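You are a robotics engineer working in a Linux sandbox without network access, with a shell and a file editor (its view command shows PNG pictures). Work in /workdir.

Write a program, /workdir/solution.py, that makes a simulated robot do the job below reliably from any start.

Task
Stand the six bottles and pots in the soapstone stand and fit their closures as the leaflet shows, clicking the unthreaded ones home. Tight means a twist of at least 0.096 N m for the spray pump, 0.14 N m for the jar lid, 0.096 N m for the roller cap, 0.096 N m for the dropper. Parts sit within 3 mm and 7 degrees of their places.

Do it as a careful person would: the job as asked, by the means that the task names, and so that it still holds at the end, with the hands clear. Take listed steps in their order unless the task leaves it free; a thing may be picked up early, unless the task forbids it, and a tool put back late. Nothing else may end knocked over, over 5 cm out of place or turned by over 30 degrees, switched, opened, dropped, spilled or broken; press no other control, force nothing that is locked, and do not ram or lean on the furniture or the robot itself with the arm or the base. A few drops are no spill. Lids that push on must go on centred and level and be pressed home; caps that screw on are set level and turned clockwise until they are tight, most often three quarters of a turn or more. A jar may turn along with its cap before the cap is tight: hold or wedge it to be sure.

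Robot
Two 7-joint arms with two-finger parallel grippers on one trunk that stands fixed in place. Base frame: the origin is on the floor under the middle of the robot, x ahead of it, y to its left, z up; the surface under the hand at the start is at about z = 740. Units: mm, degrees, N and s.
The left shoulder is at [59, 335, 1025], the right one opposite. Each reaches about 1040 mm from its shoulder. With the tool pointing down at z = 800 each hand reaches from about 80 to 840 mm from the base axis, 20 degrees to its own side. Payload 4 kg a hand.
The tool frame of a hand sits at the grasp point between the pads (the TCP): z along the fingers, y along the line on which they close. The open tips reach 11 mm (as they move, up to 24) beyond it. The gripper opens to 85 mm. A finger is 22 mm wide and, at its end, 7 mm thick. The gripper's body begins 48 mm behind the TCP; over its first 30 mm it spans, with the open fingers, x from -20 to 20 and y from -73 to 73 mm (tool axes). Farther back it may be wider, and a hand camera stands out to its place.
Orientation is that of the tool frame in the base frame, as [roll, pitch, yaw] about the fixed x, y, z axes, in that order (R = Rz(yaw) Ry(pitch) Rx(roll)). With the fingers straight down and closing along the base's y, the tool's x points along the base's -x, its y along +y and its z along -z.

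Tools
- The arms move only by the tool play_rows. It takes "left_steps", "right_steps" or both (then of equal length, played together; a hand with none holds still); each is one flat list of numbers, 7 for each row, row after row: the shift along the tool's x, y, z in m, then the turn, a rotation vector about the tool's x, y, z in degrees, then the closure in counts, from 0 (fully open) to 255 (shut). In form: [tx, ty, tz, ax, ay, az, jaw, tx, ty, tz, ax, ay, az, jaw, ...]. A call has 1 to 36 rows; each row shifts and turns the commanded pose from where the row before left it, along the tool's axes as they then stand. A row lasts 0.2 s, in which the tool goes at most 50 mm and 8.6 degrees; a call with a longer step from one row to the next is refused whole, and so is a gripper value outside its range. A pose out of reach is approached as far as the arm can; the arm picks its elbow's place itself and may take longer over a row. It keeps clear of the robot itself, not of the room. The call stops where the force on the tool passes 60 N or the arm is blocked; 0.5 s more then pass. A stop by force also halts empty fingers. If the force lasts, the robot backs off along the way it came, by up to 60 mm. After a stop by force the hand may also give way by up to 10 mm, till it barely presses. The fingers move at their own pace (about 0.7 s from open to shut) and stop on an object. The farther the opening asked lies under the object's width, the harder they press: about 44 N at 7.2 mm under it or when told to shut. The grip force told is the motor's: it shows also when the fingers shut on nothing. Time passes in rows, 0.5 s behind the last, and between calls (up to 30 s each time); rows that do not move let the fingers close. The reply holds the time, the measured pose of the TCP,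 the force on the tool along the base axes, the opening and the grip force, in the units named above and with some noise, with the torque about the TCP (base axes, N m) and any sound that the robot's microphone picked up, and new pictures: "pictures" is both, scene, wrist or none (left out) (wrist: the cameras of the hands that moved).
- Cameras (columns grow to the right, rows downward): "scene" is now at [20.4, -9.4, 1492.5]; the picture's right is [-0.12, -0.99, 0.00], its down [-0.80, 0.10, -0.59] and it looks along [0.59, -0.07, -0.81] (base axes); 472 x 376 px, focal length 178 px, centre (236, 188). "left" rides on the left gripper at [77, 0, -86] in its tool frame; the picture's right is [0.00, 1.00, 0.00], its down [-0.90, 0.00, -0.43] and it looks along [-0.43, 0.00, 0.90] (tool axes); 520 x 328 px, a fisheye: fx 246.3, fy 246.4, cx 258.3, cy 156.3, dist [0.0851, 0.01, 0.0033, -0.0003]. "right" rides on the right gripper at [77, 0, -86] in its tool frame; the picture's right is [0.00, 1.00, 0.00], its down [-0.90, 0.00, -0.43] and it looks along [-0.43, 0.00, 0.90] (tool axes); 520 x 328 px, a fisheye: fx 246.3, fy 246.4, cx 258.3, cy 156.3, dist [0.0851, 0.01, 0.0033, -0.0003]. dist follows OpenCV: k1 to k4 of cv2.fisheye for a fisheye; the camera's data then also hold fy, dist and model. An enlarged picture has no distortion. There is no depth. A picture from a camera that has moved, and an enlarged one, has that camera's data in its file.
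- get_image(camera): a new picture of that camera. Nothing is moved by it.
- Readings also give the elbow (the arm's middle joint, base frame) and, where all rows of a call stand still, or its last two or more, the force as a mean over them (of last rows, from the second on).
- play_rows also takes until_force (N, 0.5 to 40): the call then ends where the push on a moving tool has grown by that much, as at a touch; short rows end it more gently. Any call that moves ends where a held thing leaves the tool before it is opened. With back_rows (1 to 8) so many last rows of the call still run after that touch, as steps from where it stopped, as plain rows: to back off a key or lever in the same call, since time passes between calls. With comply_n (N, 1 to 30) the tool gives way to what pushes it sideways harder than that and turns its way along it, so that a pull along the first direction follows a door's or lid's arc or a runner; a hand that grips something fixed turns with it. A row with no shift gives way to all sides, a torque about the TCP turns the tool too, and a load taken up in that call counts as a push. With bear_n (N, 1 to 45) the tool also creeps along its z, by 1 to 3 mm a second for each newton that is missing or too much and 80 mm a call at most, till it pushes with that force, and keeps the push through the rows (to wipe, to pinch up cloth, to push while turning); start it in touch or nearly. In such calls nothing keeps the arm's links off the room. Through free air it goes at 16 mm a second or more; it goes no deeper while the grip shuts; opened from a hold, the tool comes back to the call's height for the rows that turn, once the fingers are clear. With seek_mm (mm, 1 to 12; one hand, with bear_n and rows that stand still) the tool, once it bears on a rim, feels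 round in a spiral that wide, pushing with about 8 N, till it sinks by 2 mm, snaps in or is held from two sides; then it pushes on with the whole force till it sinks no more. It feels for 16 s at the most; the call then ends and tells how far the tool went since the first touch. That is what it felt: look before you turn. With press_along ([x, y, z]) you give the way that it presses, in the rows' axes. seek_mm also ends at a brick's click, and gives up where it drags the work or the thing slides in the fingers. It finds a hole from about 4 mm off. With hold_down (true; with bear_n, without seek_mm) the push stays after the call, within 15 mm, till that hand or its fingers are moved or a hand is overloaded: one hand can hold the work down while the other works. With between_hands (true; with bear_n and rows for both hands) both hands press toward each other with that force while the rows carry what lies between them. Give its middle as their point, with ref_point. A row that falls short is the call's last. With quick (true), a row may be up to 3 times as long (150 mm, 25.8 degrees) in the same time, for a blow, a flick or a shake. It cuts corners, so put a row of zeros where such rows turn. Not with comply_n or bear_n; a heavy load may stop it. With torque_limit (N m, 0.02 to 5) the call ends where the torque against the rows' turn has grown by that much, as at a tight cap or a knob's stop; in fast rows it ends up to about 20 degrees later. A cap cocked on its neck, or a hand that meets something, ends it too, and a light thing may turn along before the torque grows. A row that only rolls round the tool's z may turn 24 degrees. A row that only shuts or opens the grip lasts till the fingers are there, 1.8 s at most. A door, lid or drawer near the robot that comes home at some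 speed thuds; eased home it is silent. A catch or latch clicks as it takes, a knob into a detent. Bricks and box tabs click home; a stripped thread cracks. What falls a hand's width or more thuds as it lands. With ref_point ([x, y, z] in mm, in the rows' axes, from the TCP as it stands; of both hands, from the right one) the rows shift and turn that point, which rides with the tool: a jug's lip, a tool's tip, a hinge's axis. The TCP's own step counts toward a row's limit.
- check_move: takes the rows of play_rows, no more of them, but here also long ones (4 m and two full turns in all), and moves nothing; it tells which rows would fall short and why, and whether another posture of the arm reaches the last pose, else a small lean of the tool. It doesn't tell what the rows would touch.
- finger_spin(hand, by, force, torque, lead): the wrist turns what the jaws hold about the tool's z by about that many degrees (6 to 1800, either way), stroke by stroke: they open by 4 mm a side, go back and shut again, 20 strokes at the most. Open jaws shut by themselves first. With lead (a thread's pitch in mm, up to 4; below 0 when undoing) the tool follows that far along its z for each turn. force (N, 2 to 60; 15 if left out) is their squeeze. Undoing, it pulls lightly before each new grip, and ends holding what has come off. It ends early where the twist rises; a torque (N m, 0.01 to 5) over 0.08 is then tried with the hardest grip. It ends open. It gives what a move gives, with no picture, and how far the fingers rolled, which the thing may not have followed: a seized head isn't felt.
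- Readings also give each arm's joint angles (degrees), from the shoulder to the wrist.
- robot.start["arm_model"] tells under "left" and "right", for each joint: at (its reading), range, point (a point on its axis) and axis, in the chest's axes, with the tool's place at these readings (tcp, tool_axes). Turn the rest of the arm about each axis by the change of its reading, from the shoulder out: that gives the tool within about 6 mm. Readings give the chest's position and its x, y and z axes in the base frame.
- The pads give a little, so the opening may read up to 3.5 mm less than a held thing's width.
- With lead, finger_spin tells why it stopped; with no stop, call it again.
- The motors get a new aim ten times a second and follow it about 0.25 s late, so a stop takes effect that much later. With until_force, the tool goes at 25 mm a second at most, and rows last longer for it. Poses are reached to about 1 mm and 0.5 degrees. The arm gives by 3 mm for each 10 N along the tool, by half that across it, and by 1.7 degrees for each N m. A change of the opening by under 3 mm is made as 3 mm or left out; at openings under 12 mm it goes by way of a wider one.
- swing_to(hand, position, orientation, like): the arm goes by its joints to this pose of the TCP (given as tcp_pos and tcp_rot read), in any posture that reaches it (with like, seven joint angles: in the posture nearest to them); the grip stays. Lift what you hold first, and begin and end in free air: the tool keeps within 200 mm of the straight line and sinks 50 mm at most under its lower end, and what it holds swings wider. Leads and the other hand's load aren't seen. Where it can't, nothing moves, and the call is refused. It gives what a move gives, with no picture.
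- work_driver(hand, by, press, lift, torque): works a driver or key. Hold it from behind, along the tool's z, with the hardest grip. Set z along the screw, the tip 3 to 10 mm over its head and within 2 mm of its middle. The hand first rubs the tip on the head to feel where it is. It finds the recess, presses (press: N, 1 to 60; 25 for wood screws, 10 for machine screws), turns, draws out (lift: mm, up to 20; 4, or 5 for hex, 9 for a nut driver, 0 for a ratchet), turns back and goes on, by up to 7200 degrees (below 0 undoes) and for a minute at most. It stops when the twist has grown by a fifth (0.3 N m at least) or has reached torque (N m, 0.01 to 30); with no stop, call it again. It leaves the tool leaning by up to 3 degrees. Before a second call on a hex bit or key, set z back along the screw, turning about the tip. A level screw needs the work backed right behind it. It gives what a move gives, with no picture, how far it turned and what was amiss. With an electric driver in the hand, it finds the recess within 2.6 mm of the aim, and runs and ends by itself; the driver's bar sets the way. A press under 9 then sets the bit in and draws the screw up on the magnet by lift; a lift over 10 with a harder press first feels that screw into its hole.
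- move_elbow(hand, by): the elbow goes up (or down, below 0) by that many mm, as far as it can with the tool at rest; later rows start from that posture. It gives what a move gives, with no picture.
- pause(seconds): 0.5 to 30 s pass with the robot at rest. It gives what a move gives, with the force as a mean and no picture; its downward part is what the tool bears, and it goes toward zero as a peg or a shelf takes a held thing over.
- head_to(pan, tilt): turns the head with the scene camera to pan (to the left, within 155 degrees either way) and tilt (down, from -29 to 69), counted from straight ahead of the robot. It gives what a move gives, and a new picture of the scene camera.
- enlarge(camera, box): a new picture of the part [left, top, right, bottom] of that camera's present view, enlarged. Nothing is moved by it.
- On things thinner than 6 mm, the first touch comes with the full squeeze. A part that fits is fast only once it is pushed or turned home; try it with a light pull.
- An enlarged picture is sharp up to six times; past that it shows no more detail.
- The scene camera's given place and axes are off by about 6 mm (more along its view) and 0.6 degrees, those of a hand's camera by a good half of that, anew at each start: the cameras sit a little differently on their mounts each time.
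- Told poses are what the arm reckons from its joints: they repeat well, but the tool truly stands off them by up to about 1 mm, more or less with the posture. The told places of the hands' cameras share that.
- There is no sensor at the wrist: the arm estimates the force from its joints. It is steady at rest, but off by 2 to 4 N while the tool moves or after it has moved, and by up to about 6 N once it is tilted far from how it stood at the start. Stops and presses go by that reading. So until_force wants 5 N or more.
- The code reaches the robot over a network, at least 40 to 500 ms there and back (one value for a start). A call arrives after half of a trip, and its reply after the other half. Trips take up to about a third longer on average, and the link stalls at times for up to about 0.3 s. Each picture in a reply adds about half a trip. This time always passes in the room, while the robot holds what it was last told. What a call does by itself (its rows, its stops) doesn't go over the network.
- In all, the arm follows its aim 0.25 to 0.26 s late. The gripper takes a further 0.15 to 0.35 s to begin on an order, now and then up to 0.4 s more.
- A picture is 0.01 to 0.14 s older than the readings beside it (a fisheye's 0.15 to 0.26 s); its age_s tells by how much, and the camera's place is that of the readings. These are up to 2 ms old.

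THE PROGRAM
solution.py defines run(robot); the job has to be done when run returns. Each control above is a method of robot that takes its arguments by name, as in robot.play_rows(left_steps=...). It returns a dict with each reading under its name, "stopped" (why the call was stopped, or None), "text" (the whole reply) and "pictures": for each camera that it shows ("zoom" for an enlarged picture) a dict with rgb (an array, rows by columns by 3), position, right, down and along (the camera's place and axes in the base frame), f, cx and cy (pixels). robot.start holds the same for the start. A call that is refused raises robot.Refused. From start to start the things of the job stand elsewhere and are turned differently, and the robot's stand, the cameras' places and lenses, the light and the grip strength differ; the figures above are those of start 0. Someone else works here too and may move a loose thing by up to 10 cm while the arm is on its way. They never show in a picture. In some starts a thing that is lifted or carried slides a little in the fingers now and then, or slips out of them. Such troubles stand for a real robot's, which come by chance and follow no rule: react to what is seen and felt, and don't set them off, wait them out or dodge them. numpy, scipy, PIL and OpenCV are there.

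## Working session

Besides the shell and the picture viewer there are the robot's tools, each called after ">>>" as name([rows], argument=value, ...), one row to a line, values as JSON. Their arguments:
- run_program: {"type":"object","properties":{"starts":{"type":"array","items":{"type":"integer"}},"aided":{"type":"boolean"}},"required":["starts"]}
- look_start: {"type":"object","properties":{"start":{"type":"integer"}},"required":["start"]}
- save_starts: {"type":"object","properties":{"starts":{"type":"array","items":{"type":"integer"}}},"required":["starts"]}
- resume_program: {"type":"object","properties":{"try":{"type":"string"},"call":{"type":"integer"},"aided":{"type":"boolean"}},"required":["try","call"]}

Start 0 reads:
time_s: 0.0
left_tcp_pos: [477.2, 259.1, 1025.0]
left_tcp_rot: [180.0, 0.0, 180.0]
left_wrist_force: [0.0, 0.0, 0.0]
left_moment: [0.0, 0.0, 0.0]
left_gripper_width: 85.3
left_finger_force: 0.1
left_joint angles: [-10.5, 19.4, -27.7, 89.4, 9.3, 73.5, 161.5]
left_elbow: [193.9, 361.2, 1422.8]
right_tcp_pos: [444.7, -116.5, 1046.6]
right_tcp_rot: [180.0, 0.0, 180.0]
right_wrist_force: [0.0, 0.0, 0.0]
right_moment: [0.0, 0.0, 0.0]
right_gripper_width: 85.3
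right_finger_force: 0.1
right_joint angles: [6.8, 21.6, -32.3, 83.2, 11.6, 78.5, 140.4]
right_elbow: [210.9, -318.0, 1417.1]
chest position: [0.2, 0.1, 1024.7]
chest axes: [[1.0, 0.0, 0.0], [0.0, 1.0, 0.0], [0.0, 0.0, 1.0]]
head pan, tilt: [-7.0, 53.6]
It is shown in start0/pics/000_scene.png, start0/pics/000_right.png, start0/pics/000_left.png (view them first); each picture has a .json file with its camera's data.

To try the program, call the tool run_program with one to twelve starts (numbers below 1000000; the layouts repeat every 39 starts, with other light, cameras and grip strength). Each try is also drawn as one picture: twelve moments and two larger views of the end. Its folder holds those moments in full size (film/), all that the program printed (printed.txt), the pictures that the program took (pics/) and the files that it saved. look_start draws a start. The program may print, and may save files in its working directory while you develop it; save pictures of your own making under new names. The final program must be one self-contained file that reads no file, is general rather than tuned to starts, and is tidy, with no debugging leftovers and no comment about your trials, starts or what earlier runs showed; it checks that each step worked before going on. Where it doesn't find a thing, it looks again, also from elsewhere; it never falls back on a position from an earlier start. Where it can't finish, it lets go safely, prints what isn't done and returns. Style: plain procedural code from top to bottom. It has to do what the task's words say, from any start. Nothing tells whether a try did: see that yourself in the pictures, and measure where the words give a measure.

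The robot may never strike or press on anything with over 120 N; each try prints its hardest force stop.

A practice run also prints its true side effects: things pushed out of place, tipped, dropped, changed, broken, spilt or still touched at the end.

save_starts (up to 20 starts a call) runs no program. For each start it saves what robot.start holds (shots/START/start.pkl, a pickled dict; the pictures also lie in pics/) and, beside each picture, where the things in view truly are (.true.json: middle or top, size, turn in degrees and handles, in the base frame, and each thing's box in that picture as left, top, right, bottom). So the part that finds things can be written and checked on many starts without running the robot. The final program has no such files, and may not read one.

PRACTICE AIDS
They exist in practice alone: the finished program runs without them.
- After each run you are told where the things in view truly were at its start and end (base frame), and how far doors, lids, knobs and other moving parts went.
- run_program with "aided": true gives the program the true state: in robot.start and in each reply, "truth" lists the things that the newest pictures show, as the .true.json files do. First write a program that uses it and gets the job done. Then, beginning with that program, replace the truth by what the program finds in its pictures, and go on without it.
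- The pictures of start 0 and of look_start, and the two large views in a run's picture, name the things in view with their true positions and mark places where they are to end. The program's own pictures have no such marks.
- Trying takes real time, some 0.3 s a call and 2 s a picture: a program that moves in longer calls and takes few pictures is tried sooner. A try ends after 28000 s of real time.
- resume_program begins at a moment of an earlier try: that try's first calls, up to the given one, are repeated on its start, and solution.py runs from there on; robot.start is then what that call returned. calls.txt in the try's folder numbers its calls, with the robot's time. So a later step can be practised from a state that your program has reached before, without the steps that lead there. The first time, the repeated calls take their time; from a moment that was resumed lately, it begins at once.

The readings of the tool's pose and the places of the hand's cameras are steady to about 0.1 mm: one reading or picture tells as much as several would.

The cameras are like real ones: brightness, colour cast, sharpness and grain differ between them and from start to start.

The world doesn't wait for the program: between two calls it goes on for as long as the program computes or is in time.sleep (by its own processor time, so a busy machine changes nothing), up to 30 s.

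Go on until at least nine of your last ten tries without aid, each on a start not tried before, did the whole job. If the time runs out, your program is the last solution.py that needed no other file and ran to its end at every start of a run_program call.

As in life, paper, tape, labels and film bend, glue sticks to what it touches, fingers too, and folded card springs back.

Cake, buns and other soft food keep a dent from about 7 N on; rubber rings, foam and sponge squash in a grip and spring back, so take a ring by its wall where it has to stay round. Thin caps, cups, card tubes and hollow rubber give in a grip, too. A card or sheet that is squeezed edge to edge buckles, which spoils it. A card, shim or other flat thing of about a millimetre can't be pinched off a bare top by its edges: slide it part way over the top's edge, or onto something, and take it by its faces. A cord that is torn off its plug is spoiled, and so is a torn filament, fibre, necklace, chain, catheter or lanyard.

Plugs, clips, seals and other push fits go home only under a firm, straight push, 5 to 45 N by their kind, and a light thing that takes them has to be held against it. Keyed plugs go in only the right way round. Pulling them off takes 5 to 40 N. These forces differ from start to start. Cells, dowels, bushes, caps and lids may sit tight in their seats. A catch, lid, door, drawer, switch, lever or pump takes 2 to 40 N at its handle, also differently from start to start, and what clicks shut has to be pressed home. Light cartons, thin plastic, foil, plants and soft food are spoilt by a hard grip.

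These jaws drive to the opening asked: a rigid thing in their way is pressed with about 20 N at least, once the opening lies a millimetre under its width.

```bash
cd /workdir; ls -laR . | head -50; cat start0/pics/*.json; nproc; free -g; python3 -V; pip list 2>/dev/null
```

```text
.:
total 16
drwxr-xr-x  4 agent agent 4096 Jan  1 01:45 .
drwxr-xr-x 22 root  root  4096 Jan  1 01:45 ..
drwxr-xr-x  2 agent agent 4096 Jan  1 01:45 pics
drwxr-xr-x  3 agent agent 4096 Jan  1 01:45 start0

./pics:
total 8
drwxr-xr-x 2 agent agent 4096 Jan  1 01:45 .
drwxr-xr-x 4 agent agent 4096 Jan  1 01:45 ..

./start0:
total 12
drwxr-xr-x 3 agent agent 4096 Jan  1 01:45 .
drwxr-xr-x 4 agent agent 4096 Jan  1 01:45 ..
drwxr-xr-x 2 agent agent 4096 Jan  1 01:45 pics

./start0/pics:
total 816
drwxr-xr-x 2 agent agent   4096 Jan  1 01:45 .
drwxr-xr-x 3 agent agent   4096 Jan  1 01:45 ..
-rw-r--r-- 1 agent agent    269 Jan  1  1970 000_left.json
-rw-r--r-- 1 agent agent 280152 Jan  1  1970 000_left.png
-rw-r--r-- 1 agent agent    266 Jan  1  1970 000_right.json
-rw-r--r-- 1 agent agent 260540 Jan  1  1970 000_right.png
-rw-r--r-- 1 agent agent    193 Jan  1  1970 000_scene.json
-rw-r--r-- 1 agent agent 269463 Jan  1  1970 000_scene.png
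{"position": [401.2, 259.2, 1111.9], "right": [0.0009, 1.0, -0.0003], "down": [0.9031, -0.0006, 0.4294], "along": [0.4294, -0.0007, -0.9031], "f": 246.3, "cx": 258.3, "cy": 156.3, "fy": 246.4, "dist": [0.0851, 0.01, 0.0033, -0.0003], "model": "fisheye", "age_s": 0.233}{"position": [367.9, -116.7, 1132.7], "right": [0.0014, 1.0, -0.0005], "down": [0.903, -0.001, 0.4297], "along": [0.4297, -0.001, -0.903], "f": 246.3, "cx": 258.3, "cy": 156.3, "fy": 246.4, "dist": [0.0851, 0.01, 0.0033, -0.0003], "model": "fisheye", "age_s": 0.217}{"position": [20.4, -9.4, 1492.5], "right": [-0.1224, -0.9925, 0.0], "down": [-0.799, 0.0986, -0.5933], "along": [0.5888, -0.0726, -0.805], "f": 178.1, "cx": 236.0, "cy": 188.0, "age_s": 0.109}2
               total        used        free      shared  buff/cache   available
Mem:               3           0           3           0           0           3
Swap:              0           0           0
Python 3.13.15
```

View /workdir/start0/pics/000_scene.png

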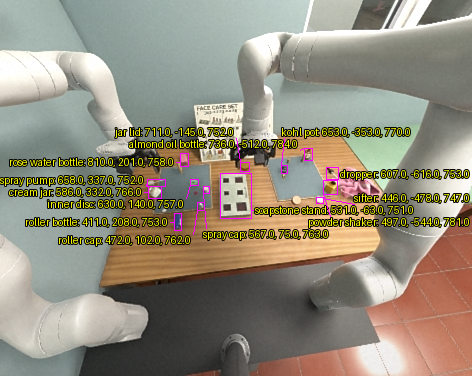

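View /workdir/start0/pics/000_right.png

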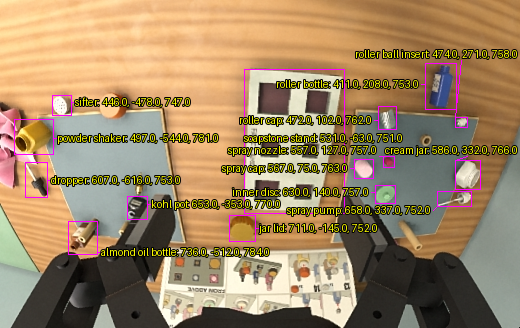

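View /workdir/start0/pics/000_left.png

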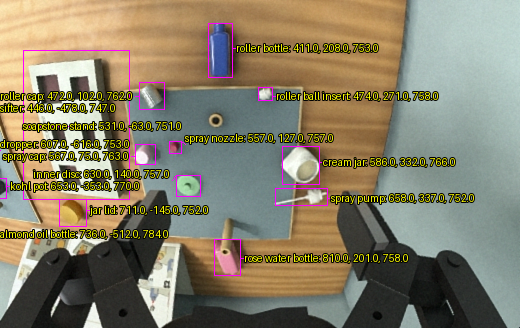

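>>> save_starts(starts=[0,1,2,3,4,5,6,7,8,9,10,11,12,13,14,15,16,17,18,19])

```text
shots/0: start.pkl, pics/000_scene.true.json, pics/000_right.true.json, pics/000_left.true.json
shots/1: start.pkl, pics/000_scene.true.json, pics/000_right.true.json, pics/000_left.true.json
shots/2: start.pkl, pics/000_scene.true.json, pics/000_right.true.json, pics/000_left.true.json
shots/3: start.pkl, pics/000_scene.true.json, pics/000_right.true.json, pics/000_left.true.json
shots/4: start.pkl, pics/000_scene.true.json, pics/000_right.true.json, pics/000_left.true.json
shots/5: start.pkl, pics/000_scene.true.json, pics/000_right.true.json, pics/000_left.true.json
shots/6: start.pkl, pics/000_scene.true.json, pics/000_right.true.json, pics/000_left.true.json
shots/7: start.pkl, pics/000_scene.true.json, pics/000_right.true.json, pics/000_left.true.json
shots/8: start.pkl, pics/000_scene.true.json, pics/000_right.true.json, pics/000_left.true.json
shots/9: start.pkl, pics/000_scene.true.json, pics/000_right.true.json, pics/000_left.true.json
shots/10: start.pkl, pics/000_scene.true.json, pics/000_right.true.json, pics/000_left.true.json
shots/11: start.pkl, pics/000_scene.true.json, pics/000_right.true.json, pics/000_left.true.json
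shots/12: start.pkl, pics/000_scene.true.json, pics/000_right.true.json, pics/000_left.true.json
shots/13: start.pkl, pics/000_scene.true.json, pics/000_right.true.json, pics/000_left.true.json
shots/14: start.pkl, pics/000_scene.true.json, pics/000_right.true.json, pics/000_left.true.json
shots/15: start.pkl, pics/000_scene.true.json, pics/000_right.true.json, pics/000_left.true.json
shots/16: start.pkl, pics/000_scene.true.json, pics/000_right.true.json, pics/000_left.true.json
shots/17: start.pkl, pics/000_scene.true.json, pics/000_right.true.json, pics/000_left.true.json
shots/18: start.pkl, pics/000_scene.true.json, pics/000_right.true.json, pics/000_left.true.json
shots/19: start.pkl, pics/000_scene.true.json, pics/000_right.true.json, pics/000_left.true.json
```

>>> look_start(start=1)

```text
time_s: 0.0
left_tcp_pos: [490.0, 235.0, 1056.8]
left_tcp_rot: [180.0, 0.0, 180.0]
left_wrist_force: [0.0, 0.0, 0.0]
left_moment: [0.0, 0.0, 0.0]
left_gripper_width: 85.1
left_finger_force: 0.1
left_joint angles: [-14.7, 23.0, -40.8, 81.4, 15.0, 81.0, 153.8]
left_elbow: [214.0, 378.0, 1414.0]
right_tcp_pos: [442.7, -124.0, 1087.3]
right_tcp_rot: [180.0, 0.0, -179.9]
right_wrist_force: [0.0, 0.0, 0.0]
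right_moment: [0.0, 0.0, 0.0]
right_gripper_width: 85.1
right_finger_force: 0.0
right_joint angles: [6.0, 19.9, -32.5, 77.9, 10.6, 85.2, 142.1]
right_elbow: [199.7, -322.1, 1422.0]
chest position: [-0.1, -0.0, 1024.9]
chest axes: [[1.0, 0.0004, 0.0], [-0.0004, 1.0, 0.0], [0.0, 0.0, 1.0]]
head pan, tilt: [-11.2, 58.0]
pictures: runs/002_start1/pics/000_scene.png, runs/002_start1/pics/000_right.png, runs/002_start1/pics/000_left.png
```

View /workdir/runs/002_start1/pics/000_scene.png

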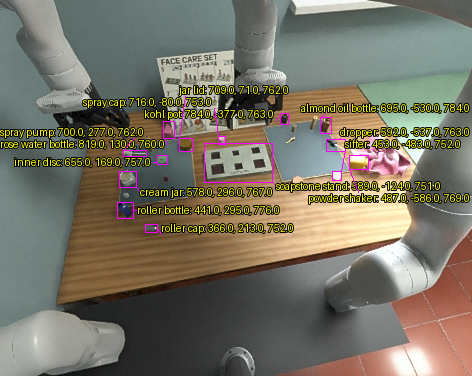

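>>> save_starts(starts=[20,21,22,23,24,25,26,27,28,29,30,31,32,33,34,35,36,37,38,39])

```text
shots/20: start.pkl, pics/000_scene.true.json, pics/000_right.true.json, pics/000_left.true.json
shots/21: start.pkl, pics/000_scene.true.json, pics/000_right.true.json, pics/000_left.true.json
shots/22: start.pkl, pics/000_scene.true.json, pics/000_right.true.json, pics/000_left.true.json
shots/23: start.pkl, pics/000_scene.true.json, pics/000_right.true.json, pics/000_left.true.json
shots/24: start.pkl, pics/000_scene.true.json, pics/000_right.true.json, pics/000_left.true.json
shots/25: start.pkl, pics/000_scene.true.json, pics/000_right.true.json, pics/000_left.true.json
shots/26: start.pkl, pics/000_scene.true.json, pics/000_right.true.json, pics/000_left.true.json
shots/27: start.pkl, pics/000_scene.true.json, pics/000_right.true.json, pics/000_left.true.json
shots/28: start.pkl, pics/000_scene.true.json, pics/000_right.true.json, pics/000_left.true.json
shots/29: start.pkl, pics/000_scene.true.json, pics/000_right.true.json, pics/000_left.true.json
shots/30: start.pkl, pics/000_scene.true.json, pics/000_right.true.json, pics/000_left.true.json
shots/31: start.pkl, pics/000_scene.true.json, pics/000_right.true.json, pics/000_left.true.json
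shots/32: start.pkl, pics/000_scene.true.json, pics/000_right.true.json, pics/000_left.true.json
shots/33: start.pkl, pics/000_scene.true.json, pics/000_right.true.json, pics/000_left.true.json
shots/34: start.pkl, pics/000_scene.true.json, pics/000_right.true.json, pics/000_left.true.json
shots/35: start.pkl, pics/000_scene.true.json, pics/000_right.true.json, pics/000_left.true.json
shots/36: start.pkl, pics/000_scene.true.json, pics/000_right.true.json, pics/000_left.true.json
shots/37: start.pkl, pics/000_scene.true.json, pics/000_right.true.json, pics/000_left.true.json
shots/38: start.pkl, pics/000_scene.true.json, pics/000_right.true.json, pics/000_left.true.json
shots/39: start.pkl, pics/000_scene.true.json, pics/000_right.true.json, pics/000_left.true.json
```

```bash
cd /workdir; cat > lib0.py <<'EOF'
import numpy as np, cv2, json
from scipy.spatial.transform import Rotation as Rot
from PIL import Image
S={}
def upd(r):
    for k,v in r.items():
        if k not in('pictures','text'): S[k]=v
    return r
def pose(h):
    return np.array(S[h+'_tcp_pos'],float), Rot.from_euler('xyz',S[h+'_tcp_rot'],degrees=True).as_matrix()
def rows_to(p0,R0,p1,R1,jaw,step=45,ang=8):
    rv=Rot.from_matrix(R0.T@R1).as_rotvec(degrees=True)
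    n=int(max(1,np.ceil(np.linalg.norm(p1-p0)/step),np.ceil(np.linalg.norm(rv)/ang)))
    out=[];R=R0
    for i in range(n):
        out.append(list(R.T@(p1-p0)/n/1000)+list(rv/n)+[jaw])
        R=R@Rot.from_rotvec(rv/n,degrees=True).as_matrix()
    return out
def move(robot,h,p,R,jaw=0,step=45,ang=8,**kw):
    p0,R0=pose(h)
    rows=rows_to(p0,R0,np.array(p,float),R,jaw,step,ang)
    for i in range(0,len(rows),36):
        r=upd(robot.play_rows(**{h+'_steps':[float(x) for row in rows[i:i+36] for x in row]},**kw))
        if r['stopped']: print('stopped',r['stopped']);break
    return r
def down(yaw=0,pitch=0):
    return Rot.from_euler('z',yaw,degrees=True).as_matrix()@Rot.from_euler('y',-pitch,degrees=True).as_matrix()@np.diag([-1.,1,-1])
EOF
cat lib0.py > solution.py; cat >> solution.py <<'EOF'
def run(robot):
    upd(robot.start)
    print([m for m in dir(robot) if not m.startswith('_')])
    move(robot,'left',[350,450,1100],down())
    move(robot,'right',[350,-450,1100],down())
    r=robot.head_to(pan=-5,tilt=45)
    print(r['text'])
    r=robot.enlarge(camera='scene',box=[190,110,270,190])
    print(r['text']); print({k:(v if k!='rgb' else v.shape) for k,v in r['pictures']['zoom'].items()})
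    r=move(robot,'right',[600,-50,950],down(0,50),pictures='wrist')
    print(r['text'])
    for box in [[130,0,390,164],[130,100,390,264],[180,20,260,100],[260,20,340,100],[180,100,260,180],[260,100,340,180]]:
        r=robot.enlarge(camera='right',box=box)
        print(r['text']); print({k:(v if k!='rgb' else v.shape) for k,v in r['pictures']['zoom'].items()})
EOF
```

```text
(no output)
```

>>> run_program(starts=[0], aided=true)

```text
start 0: the program ran to its end; ended at 13 s after 11 calls; force stops 0; side effects: none; picture: runs/004_start0/film.png
truly, at the start (base frame, mm): soapstone stand middle [531.0, -63.0, 751.0], turned -3.0 degrees; rose water bottle middle [810.0, 201.0, 758.0], turned 101.0 degrees; roller bottle middle [411.0, 208.0, 753.0], turned 146.0 degrees; almond oil bottle middle [736.0, -512.0, 784.0], turned -90.0 degrees; cream jar middle [586.0, 332.0, 766.0], turned -44.0 degrees; kohl pot middle [653.0, -353.0, 770.0], turned -108.0 degrees; powder shaker middle [497.0, -544.0, 781.0], turned 42.0 degrees; inner disc middle [630.0, 140.0, 757.0], turned 76.0 degrees; spray pump middle [658.0, 337.0, 752.0], turned -75.0 degrees; spray nozzle middle [557.0, 127.0, 757.0], turned -4.0 degrees; spray cap middle [567.0, 75.0, 763.0], turned 165.0 degrees; jar lid middle [711.0, -145.0, 752.0], turned 129.0 degrees; roller ball insert middle [474.0, 271.0, 758.0], turned -108.0 degrees; roller cap middle [472.0, 102.0, 762.0], turned 174.0 degrees; dropper middle [607.0, -616.0, 753.0], turned 106.0 degrees; sifter middle [446.0, -478.0, 747.0], turned -147.0 degrees
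truly, at the end (base frame, mm): soapstone stand middle [531.0, -63.0, 751.0], turned -3.0 degrees; rose water bottle middle [810.0, 201.0, 758.0], turned 101.0 degrees; roller bottle middle [411.0, 208.0, 753.0], turned 146.0 degrees; almond oil bottle middle [736.0, -512.0, 784.0], turned -90.0 degrees; cream jar middle [586.0, 332.0, 766.0], turned -44.0 degrees; kohl pot middle [653.0, -353.0, 770.0], turned -108.0 degrees; powder shaker middle [497.0, -544.0, 781.0], turned 42.0 degrees; inner disc middle [630.0, 140.0, 757.0], turned 76.0 degrees; spray pump middle [658.0, 337.0, 752.0], turned -75.0 degrees; spray nozzle middle [557.0, 127.0, 757.0], turned -4.0 degrees; spray cap middle [567.0, 75.0, 763.0], turned 165.0 degrees; jar lid middle [711.0, -145.0, 752.0], turned 129.0 degrees; roller ball insert middle [474.0, 271.0, 758.0], turned -108.0 degrees; roller cap middle [472.0, 102.0, 762.0], turned 174.0 degrees; dropper middle [607.0, -616.0, 753.0], turned 106.0 degrees; sifter middle [446.0, -478.0, 747.0], turned -147.0 degrees
t_wrist_force: [0.7, -1.0, -1.5]
left_moment: [0.21, 0.07, 0.08]
left_gripper_width: 85.3
left_finger_force: 0.0
left_joint angles: [-80.3, 14.8, -82.4, 95.9, 15.1, 82.0, 176.0]
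left_elbow: [66.0, 432.0, 1432.9]
right_tcp_pos: [598.5, -49.3, 949.8]
right_tcp_rot: [-179.8, 49.9, 180.0]
right_wrist_force: [0.5, 1.4, 0.4]
right_moment: [-0.31, 0.0, -0.3]
right_gripper_width: 85.3
right_finger_force: 0.0
right_joint angles: [24.3, 33.1, -26.7, 109.1, 96.1, 45.1, 59.0]
right_elbow: [270.0, -241.9, 1379.1]
right joints allow a turn about the tool's z of: [230.0, -110.0]
chest position: [0.2, 0.1, 1024.7]
chest axes: [[1.0, 0.0001, 0.0], [-0.0001, 1.0, 0.0], [0.0, 0.0, 1.0]]
head pan, tilt: [-4.9, 45.1]
stops so far: 1
1.66 times; it has an f, cx and cy of its own
{'position': array([483.2, -49.2, 946.7]), 'right': array([ 0.0038,  1.    , -0.0029]), 'down': array([0.2514, 0.0019, 0.9679]), 'along': array([ 0.9679, -0.0044, -0.2513]), 'f': 410.0, 'cx': 255.8, 'cy': 409.4, 'age_s': 0.222, 'rgb': (520, 520, 3)}
1.77 times; it has an f, cx and cy of its own
{'position': array([483.6, -48.9, 946.5]), 'right': array([ 0.0041,  1.    , -0.0027]), 'down': array([0.2512, 0.0017, 0.968 ]), 'along': array([ 0.968 , -0.0047, -0.2512]), 'f': 435.5, 'cx': 255.8, 'cy': 206.2, 'age_s': 0.215, 'rgb': (520, 520, 3)}
5.51 times; it has an f, cx and cy of its own
{'position': array([483.7, -48.9, 946.4]), 'right': array([ 0.0041,  1.    , -0.0026]), 'down': array([0.2512, 0.0015, 0.968 ]), 'along': array([ 0.968 , -0.0047, -0.2512]), 'f': 1355.9, 'cx': 494.6, 'cy': 833.5, 'age_s': 0.222, 'rgb': (520, 520, 3)}
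5.48 times; it has an f, cx and cy of its own
{'position': array([483.6, -48.9, 946.3]), 'right': array([ 0.004 ,  1.    , -0.0027]), 'down': array([0.2513, 0.0016, 0.9679]), 'along': array([ 0.9679, -0.0046, -0.2513]), 'f': 1350.8, 'cx': 5.6, 'cy': 832.3, 'age_s': 0.216, 'rgb': (520, 520, 3)}
6.26 times; it has an f, cx and cy of its own
{'position': array([483.6, -49. , 946.2]), 'right': array([ 0.004 ,  1.    , -0.0028]), 'down': array([0.2514, 0.0018, 0.9679]), 'along': array([ 0.9679, -0.0046, -0.2513]), 'f': 1542.4, 'cx': 509.4, 'cy': 366.7, 'age_s': 0.233, 'rgb': (520, 520, 3)}
6.24 times; it has an f, cx and cy of its own
{'position': array([483.6, -49. , 946.2]), 'right': array([ 0.0041,  1.    , -0.0029]), 'down': array([0.2514, 0.0018, 0.9679]), 'along': array([ 0.9679, -0.0047, -0.2514]), 'f': 1535.8, 'cx': -10.6, 'cy': 366.6, 'age_s': 0.216, 'rgb': (520, 520, 3)}
```

```bash
cd /workdir; ls -R runs/004_start0; head -c 4000 runs/004_start0/printed.txt; cat runs/004_start0/calls.txt
```

```text
runs/004_start0:
calls.txt
film
film.png
pics
printed.txt
solution.py

runs/004_start0/film:
00_0s.png
01_0s.png
02_7s.png
03_7s.png
04_7s.png
05_7s.png
06_8s.png
07_8s.png
08_8s.png
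09_8s.png
10_13s.png
11_13s.png

runs/004_start0/pics:
000_left.json
000_left.png
000_right.json
000_right.png
000_scene.json
000_scene.png
004_scene.json
004_scene.png
005_zoom.json
005_zoom.png
006_right.json
006_right.png
007_zoom.json
007_zoom.png
008_zoom.json
008_zoom.png
009_zoom.json
009_zoom.png
010_zoom.json
010_zoom.png
011_zoom.json
011_zoom.png
012_zoom.json
012_zoom.png
['Refused', 'start']
stopped stopped in row 6 (left hand): the arm was blocked; the commanded pose is now the measured one
time_s: 8.2
left_tcp_pos: [378.6, 406.1, 1083.3]
left_tcp_rot: [179.8, 0.3, -179.9]
left_wrist_force: [0.9, -1.2, -1.5]
left_moment: [0.24, 0.06, 0.01]
left_gripper_width: 85.3
left_finger_force: 0.0
left_joint angles: [-80.3, 14.9, -82.4, 95.9, 15.1, 82.1, 176.0]
left_elbow: [66.0, 432.0, 1432.9]
right_tcp_pos: [351.6, -448.9, 1100.3]
right_tcp_rot: [180.0, 0.0, 180.0]
right_wrist_force: [1.9, -0.3, -1.2]
right_moment: [-0.03, 0.16, -0.04]
right_gripper_width: 85.3
right_finger_force: 0.0
right_joint angles: [-93.3, 22.1, -96.8, 94.7, 21.9, 88.2, 175.2]
right_elbow: [38.9, -480.9, 1417.0]
chest position: [0.2, 0.1, 1024.7]
chest axes: [[1.0, 0.0, 0.0], [0.0, 1.0, 0.0], [0.0, 0.0, 1.0]]
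head pan, tilt: [-4.9, 45.1]
stops so far: 1
4.70 times; it has an f, cx and cy of its own
{'position': array([  29.1,   -7.4, 1504.6]), 'right': array([-0.0862, -0.9963,  0.    ]), 'down': array([-0.7058,  0.0611, -0.7058]), 'along': array([ 0.7032, -0.0608, -0.7084]), 'f': 837.0, 'cx': 264.2, 'cy': 366.6, 'age_s': 0.11, 'rgb': (376, 472, 3)}
time_s: 11.8
left_tcp_pos: [378.6, 406.1, 1083.4]
left_tcp_rot: [179.7, 0.3, -179.9]
left_wrist_force: [0.7, -1.0, -1.5]
left_moment: [0.21, 0.07, 0.08]
left_gripper_width: 85.3
left_finger_force: 0.0
left_joint angles: [-80.3, 14.8, -82.4, 95.9, 15.1, 82.0, 176.0]
left_elbow: [66.0, 432.0, 1432.9]
right_tcp_pos: [598.5, -49.3, 949.8]
right_tcp_rot: [-179.8, 49.9, 180.0]
right_wrist_force: [0.5, 1.4, 0.4]
right_moment: [-0.31, 0.0, -0.3]
right_gripper_width: 85.3
right_finger_force: 0.0
right_joint angles: [24.3, 33.1, -26.7, 109.1, 96.1, 45.1, 59.0]
right_elbow: [270.0, -241.9, 1379.1]
right joints allow a turn about the tool's z of: [230.0, -110.0]
chest position: [0.2, 0.1, 1024.7]
chest axes: [[1.0, 0.0001, 0.0], [-0.0001, 1.0, 0.0], [0.0, 0.0, 1.0]]
head pan, tilt: [-4.9, 45.1]
stops so far: 1
1.66 times; it has an f, cx and cy of its own
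{'position': array([483.2, -49.2, 946.7]), 'right': array([ 0.0038,  1.    , -0.0029]), 'down': array([0.2514, 0.0019, 0.9679]), 'along': array([ 0.9679, -0.0044, -0.2513]), 'f': 410.0, 'cx': 255.8, 'cy': 409.4, 'age_s': 0.222, 'rgb': (520, 520, 3)}
1.77 times; it has an f, cx and cy of its own
{'position': array([483.6, -48.9, 946.5]), 'right': array([ 0.0041,  1.    , -0.0027]), 'down': array([0.2512, 0.0017, 0.968 ]), 'along': array([ 0.968 , -0.0047, -0.2512]), 'f': 435.5, 'cx': 255.8, 'cy': 206.2, 'age_s': 0.215, 'rgb': (520, 520, 3)}
5.51 times; it has an f, cx and cy of its own
{'position': array([483.7, -48.9, 946.4]), 'right': array([ 0.0041,  1.    , -0.0026]), 'down': array([0.2512, 0.0015, 0.968 ]), 'along': array([ 0.968 , -0.0047, -0.2512]), 'f': 1355.9, 'cx': 494.6, 'cy': 833.5, 'age_s': 0.222, 'rgb': (520, 520, 3)}
5.48 times; it has an f, cx and cy of its own
{'position': array([483.6, -48.9, 946.3]), 'right': array([ 0.004 ,  1.    , -0.0027]), 'down': array([0.2513, 0.0016, 0.9679]), 'along': array([ 0.9679, -0.0046, -0.2513]), 'f': 1350.8, 'cx': 5.6, 'cy': 832.3, 'age_s': 0.216, 'rgb': (520, 520, 3)}
6.26 times; it has an f, cx and cy of its own
{'position': array([483.6, -49. , 946.2]), 'right': array([ 0.004 ,  1.    , -0.0028]), 'down': array([0.2514, 0.0018, 0.9679]), 'along': array([ 0.9679, -0.0046, -0.2513]), 'f': 1542.4, 'cx': 509.4, 'cy': 366.7, 'age_s': 0.233, 'rgb': (520, 520, 3)}
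6.24 times; it has an f, cx and cy of its own
{'position': array([483.6, -49. , 946.2]), 'right': array([ 0.0041,  1.    , -0.0029]), 'down': array([0.2514, 0.0018, 0.9679]), 'along': array([ 0.9679, -0.0047, -0.2514]), 'f': 1535.8, 'cx': -10.6, 'cy': 366.6, 'age_s': 0.216, 'rgb': (520, 520, 3)}
1 2.4 s play_rows
2 7.0 s play_rows
3 8.2 s head_to
4 8.4 s enlarge
5 11.8 s play_rows
6 12.0 s enlarge
7 12.2 s enlarge
8 12.3 s enlarge
9 12.4 s enlarge
10 12.6 s enlarge
11 12.8 s enlarge
```

View /workdir/runs/004_start0/film.png

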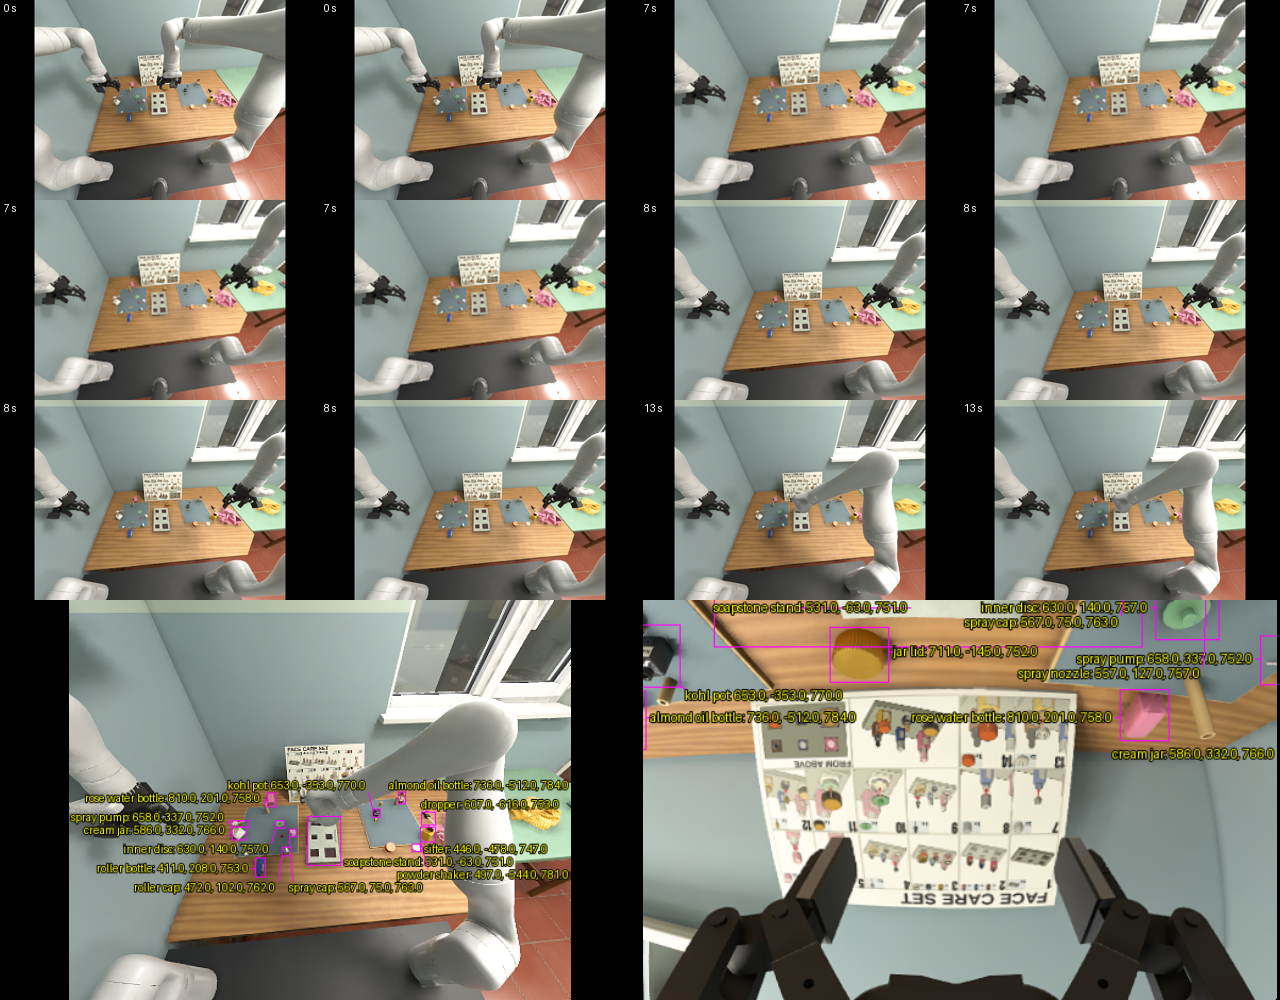

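```bash
cd /workdir; python3 -c "
from PIL import Image
d='runs/004_start0/pics/'
im=Image.new('RGB',(1040,1040))
for n,p in [('012',(0,0)),('011',(520,0)),('010',(0,520)),('009',(520,520))]:
    im.paste(Image.open(d+n+'_zoom.png').rotate(180),p)
im.save('/tmp/a.png')
Image.open(d+'008_zoom.png').rotate(180).resize((1040,1040),Image.LANCZOS).save('/tmp/b.png')
Image.open(d+'005_zoom.png').resize((944,752),Image.LANCZOS).save('/tmp/c.png')
"
```

```text
(no output)
```

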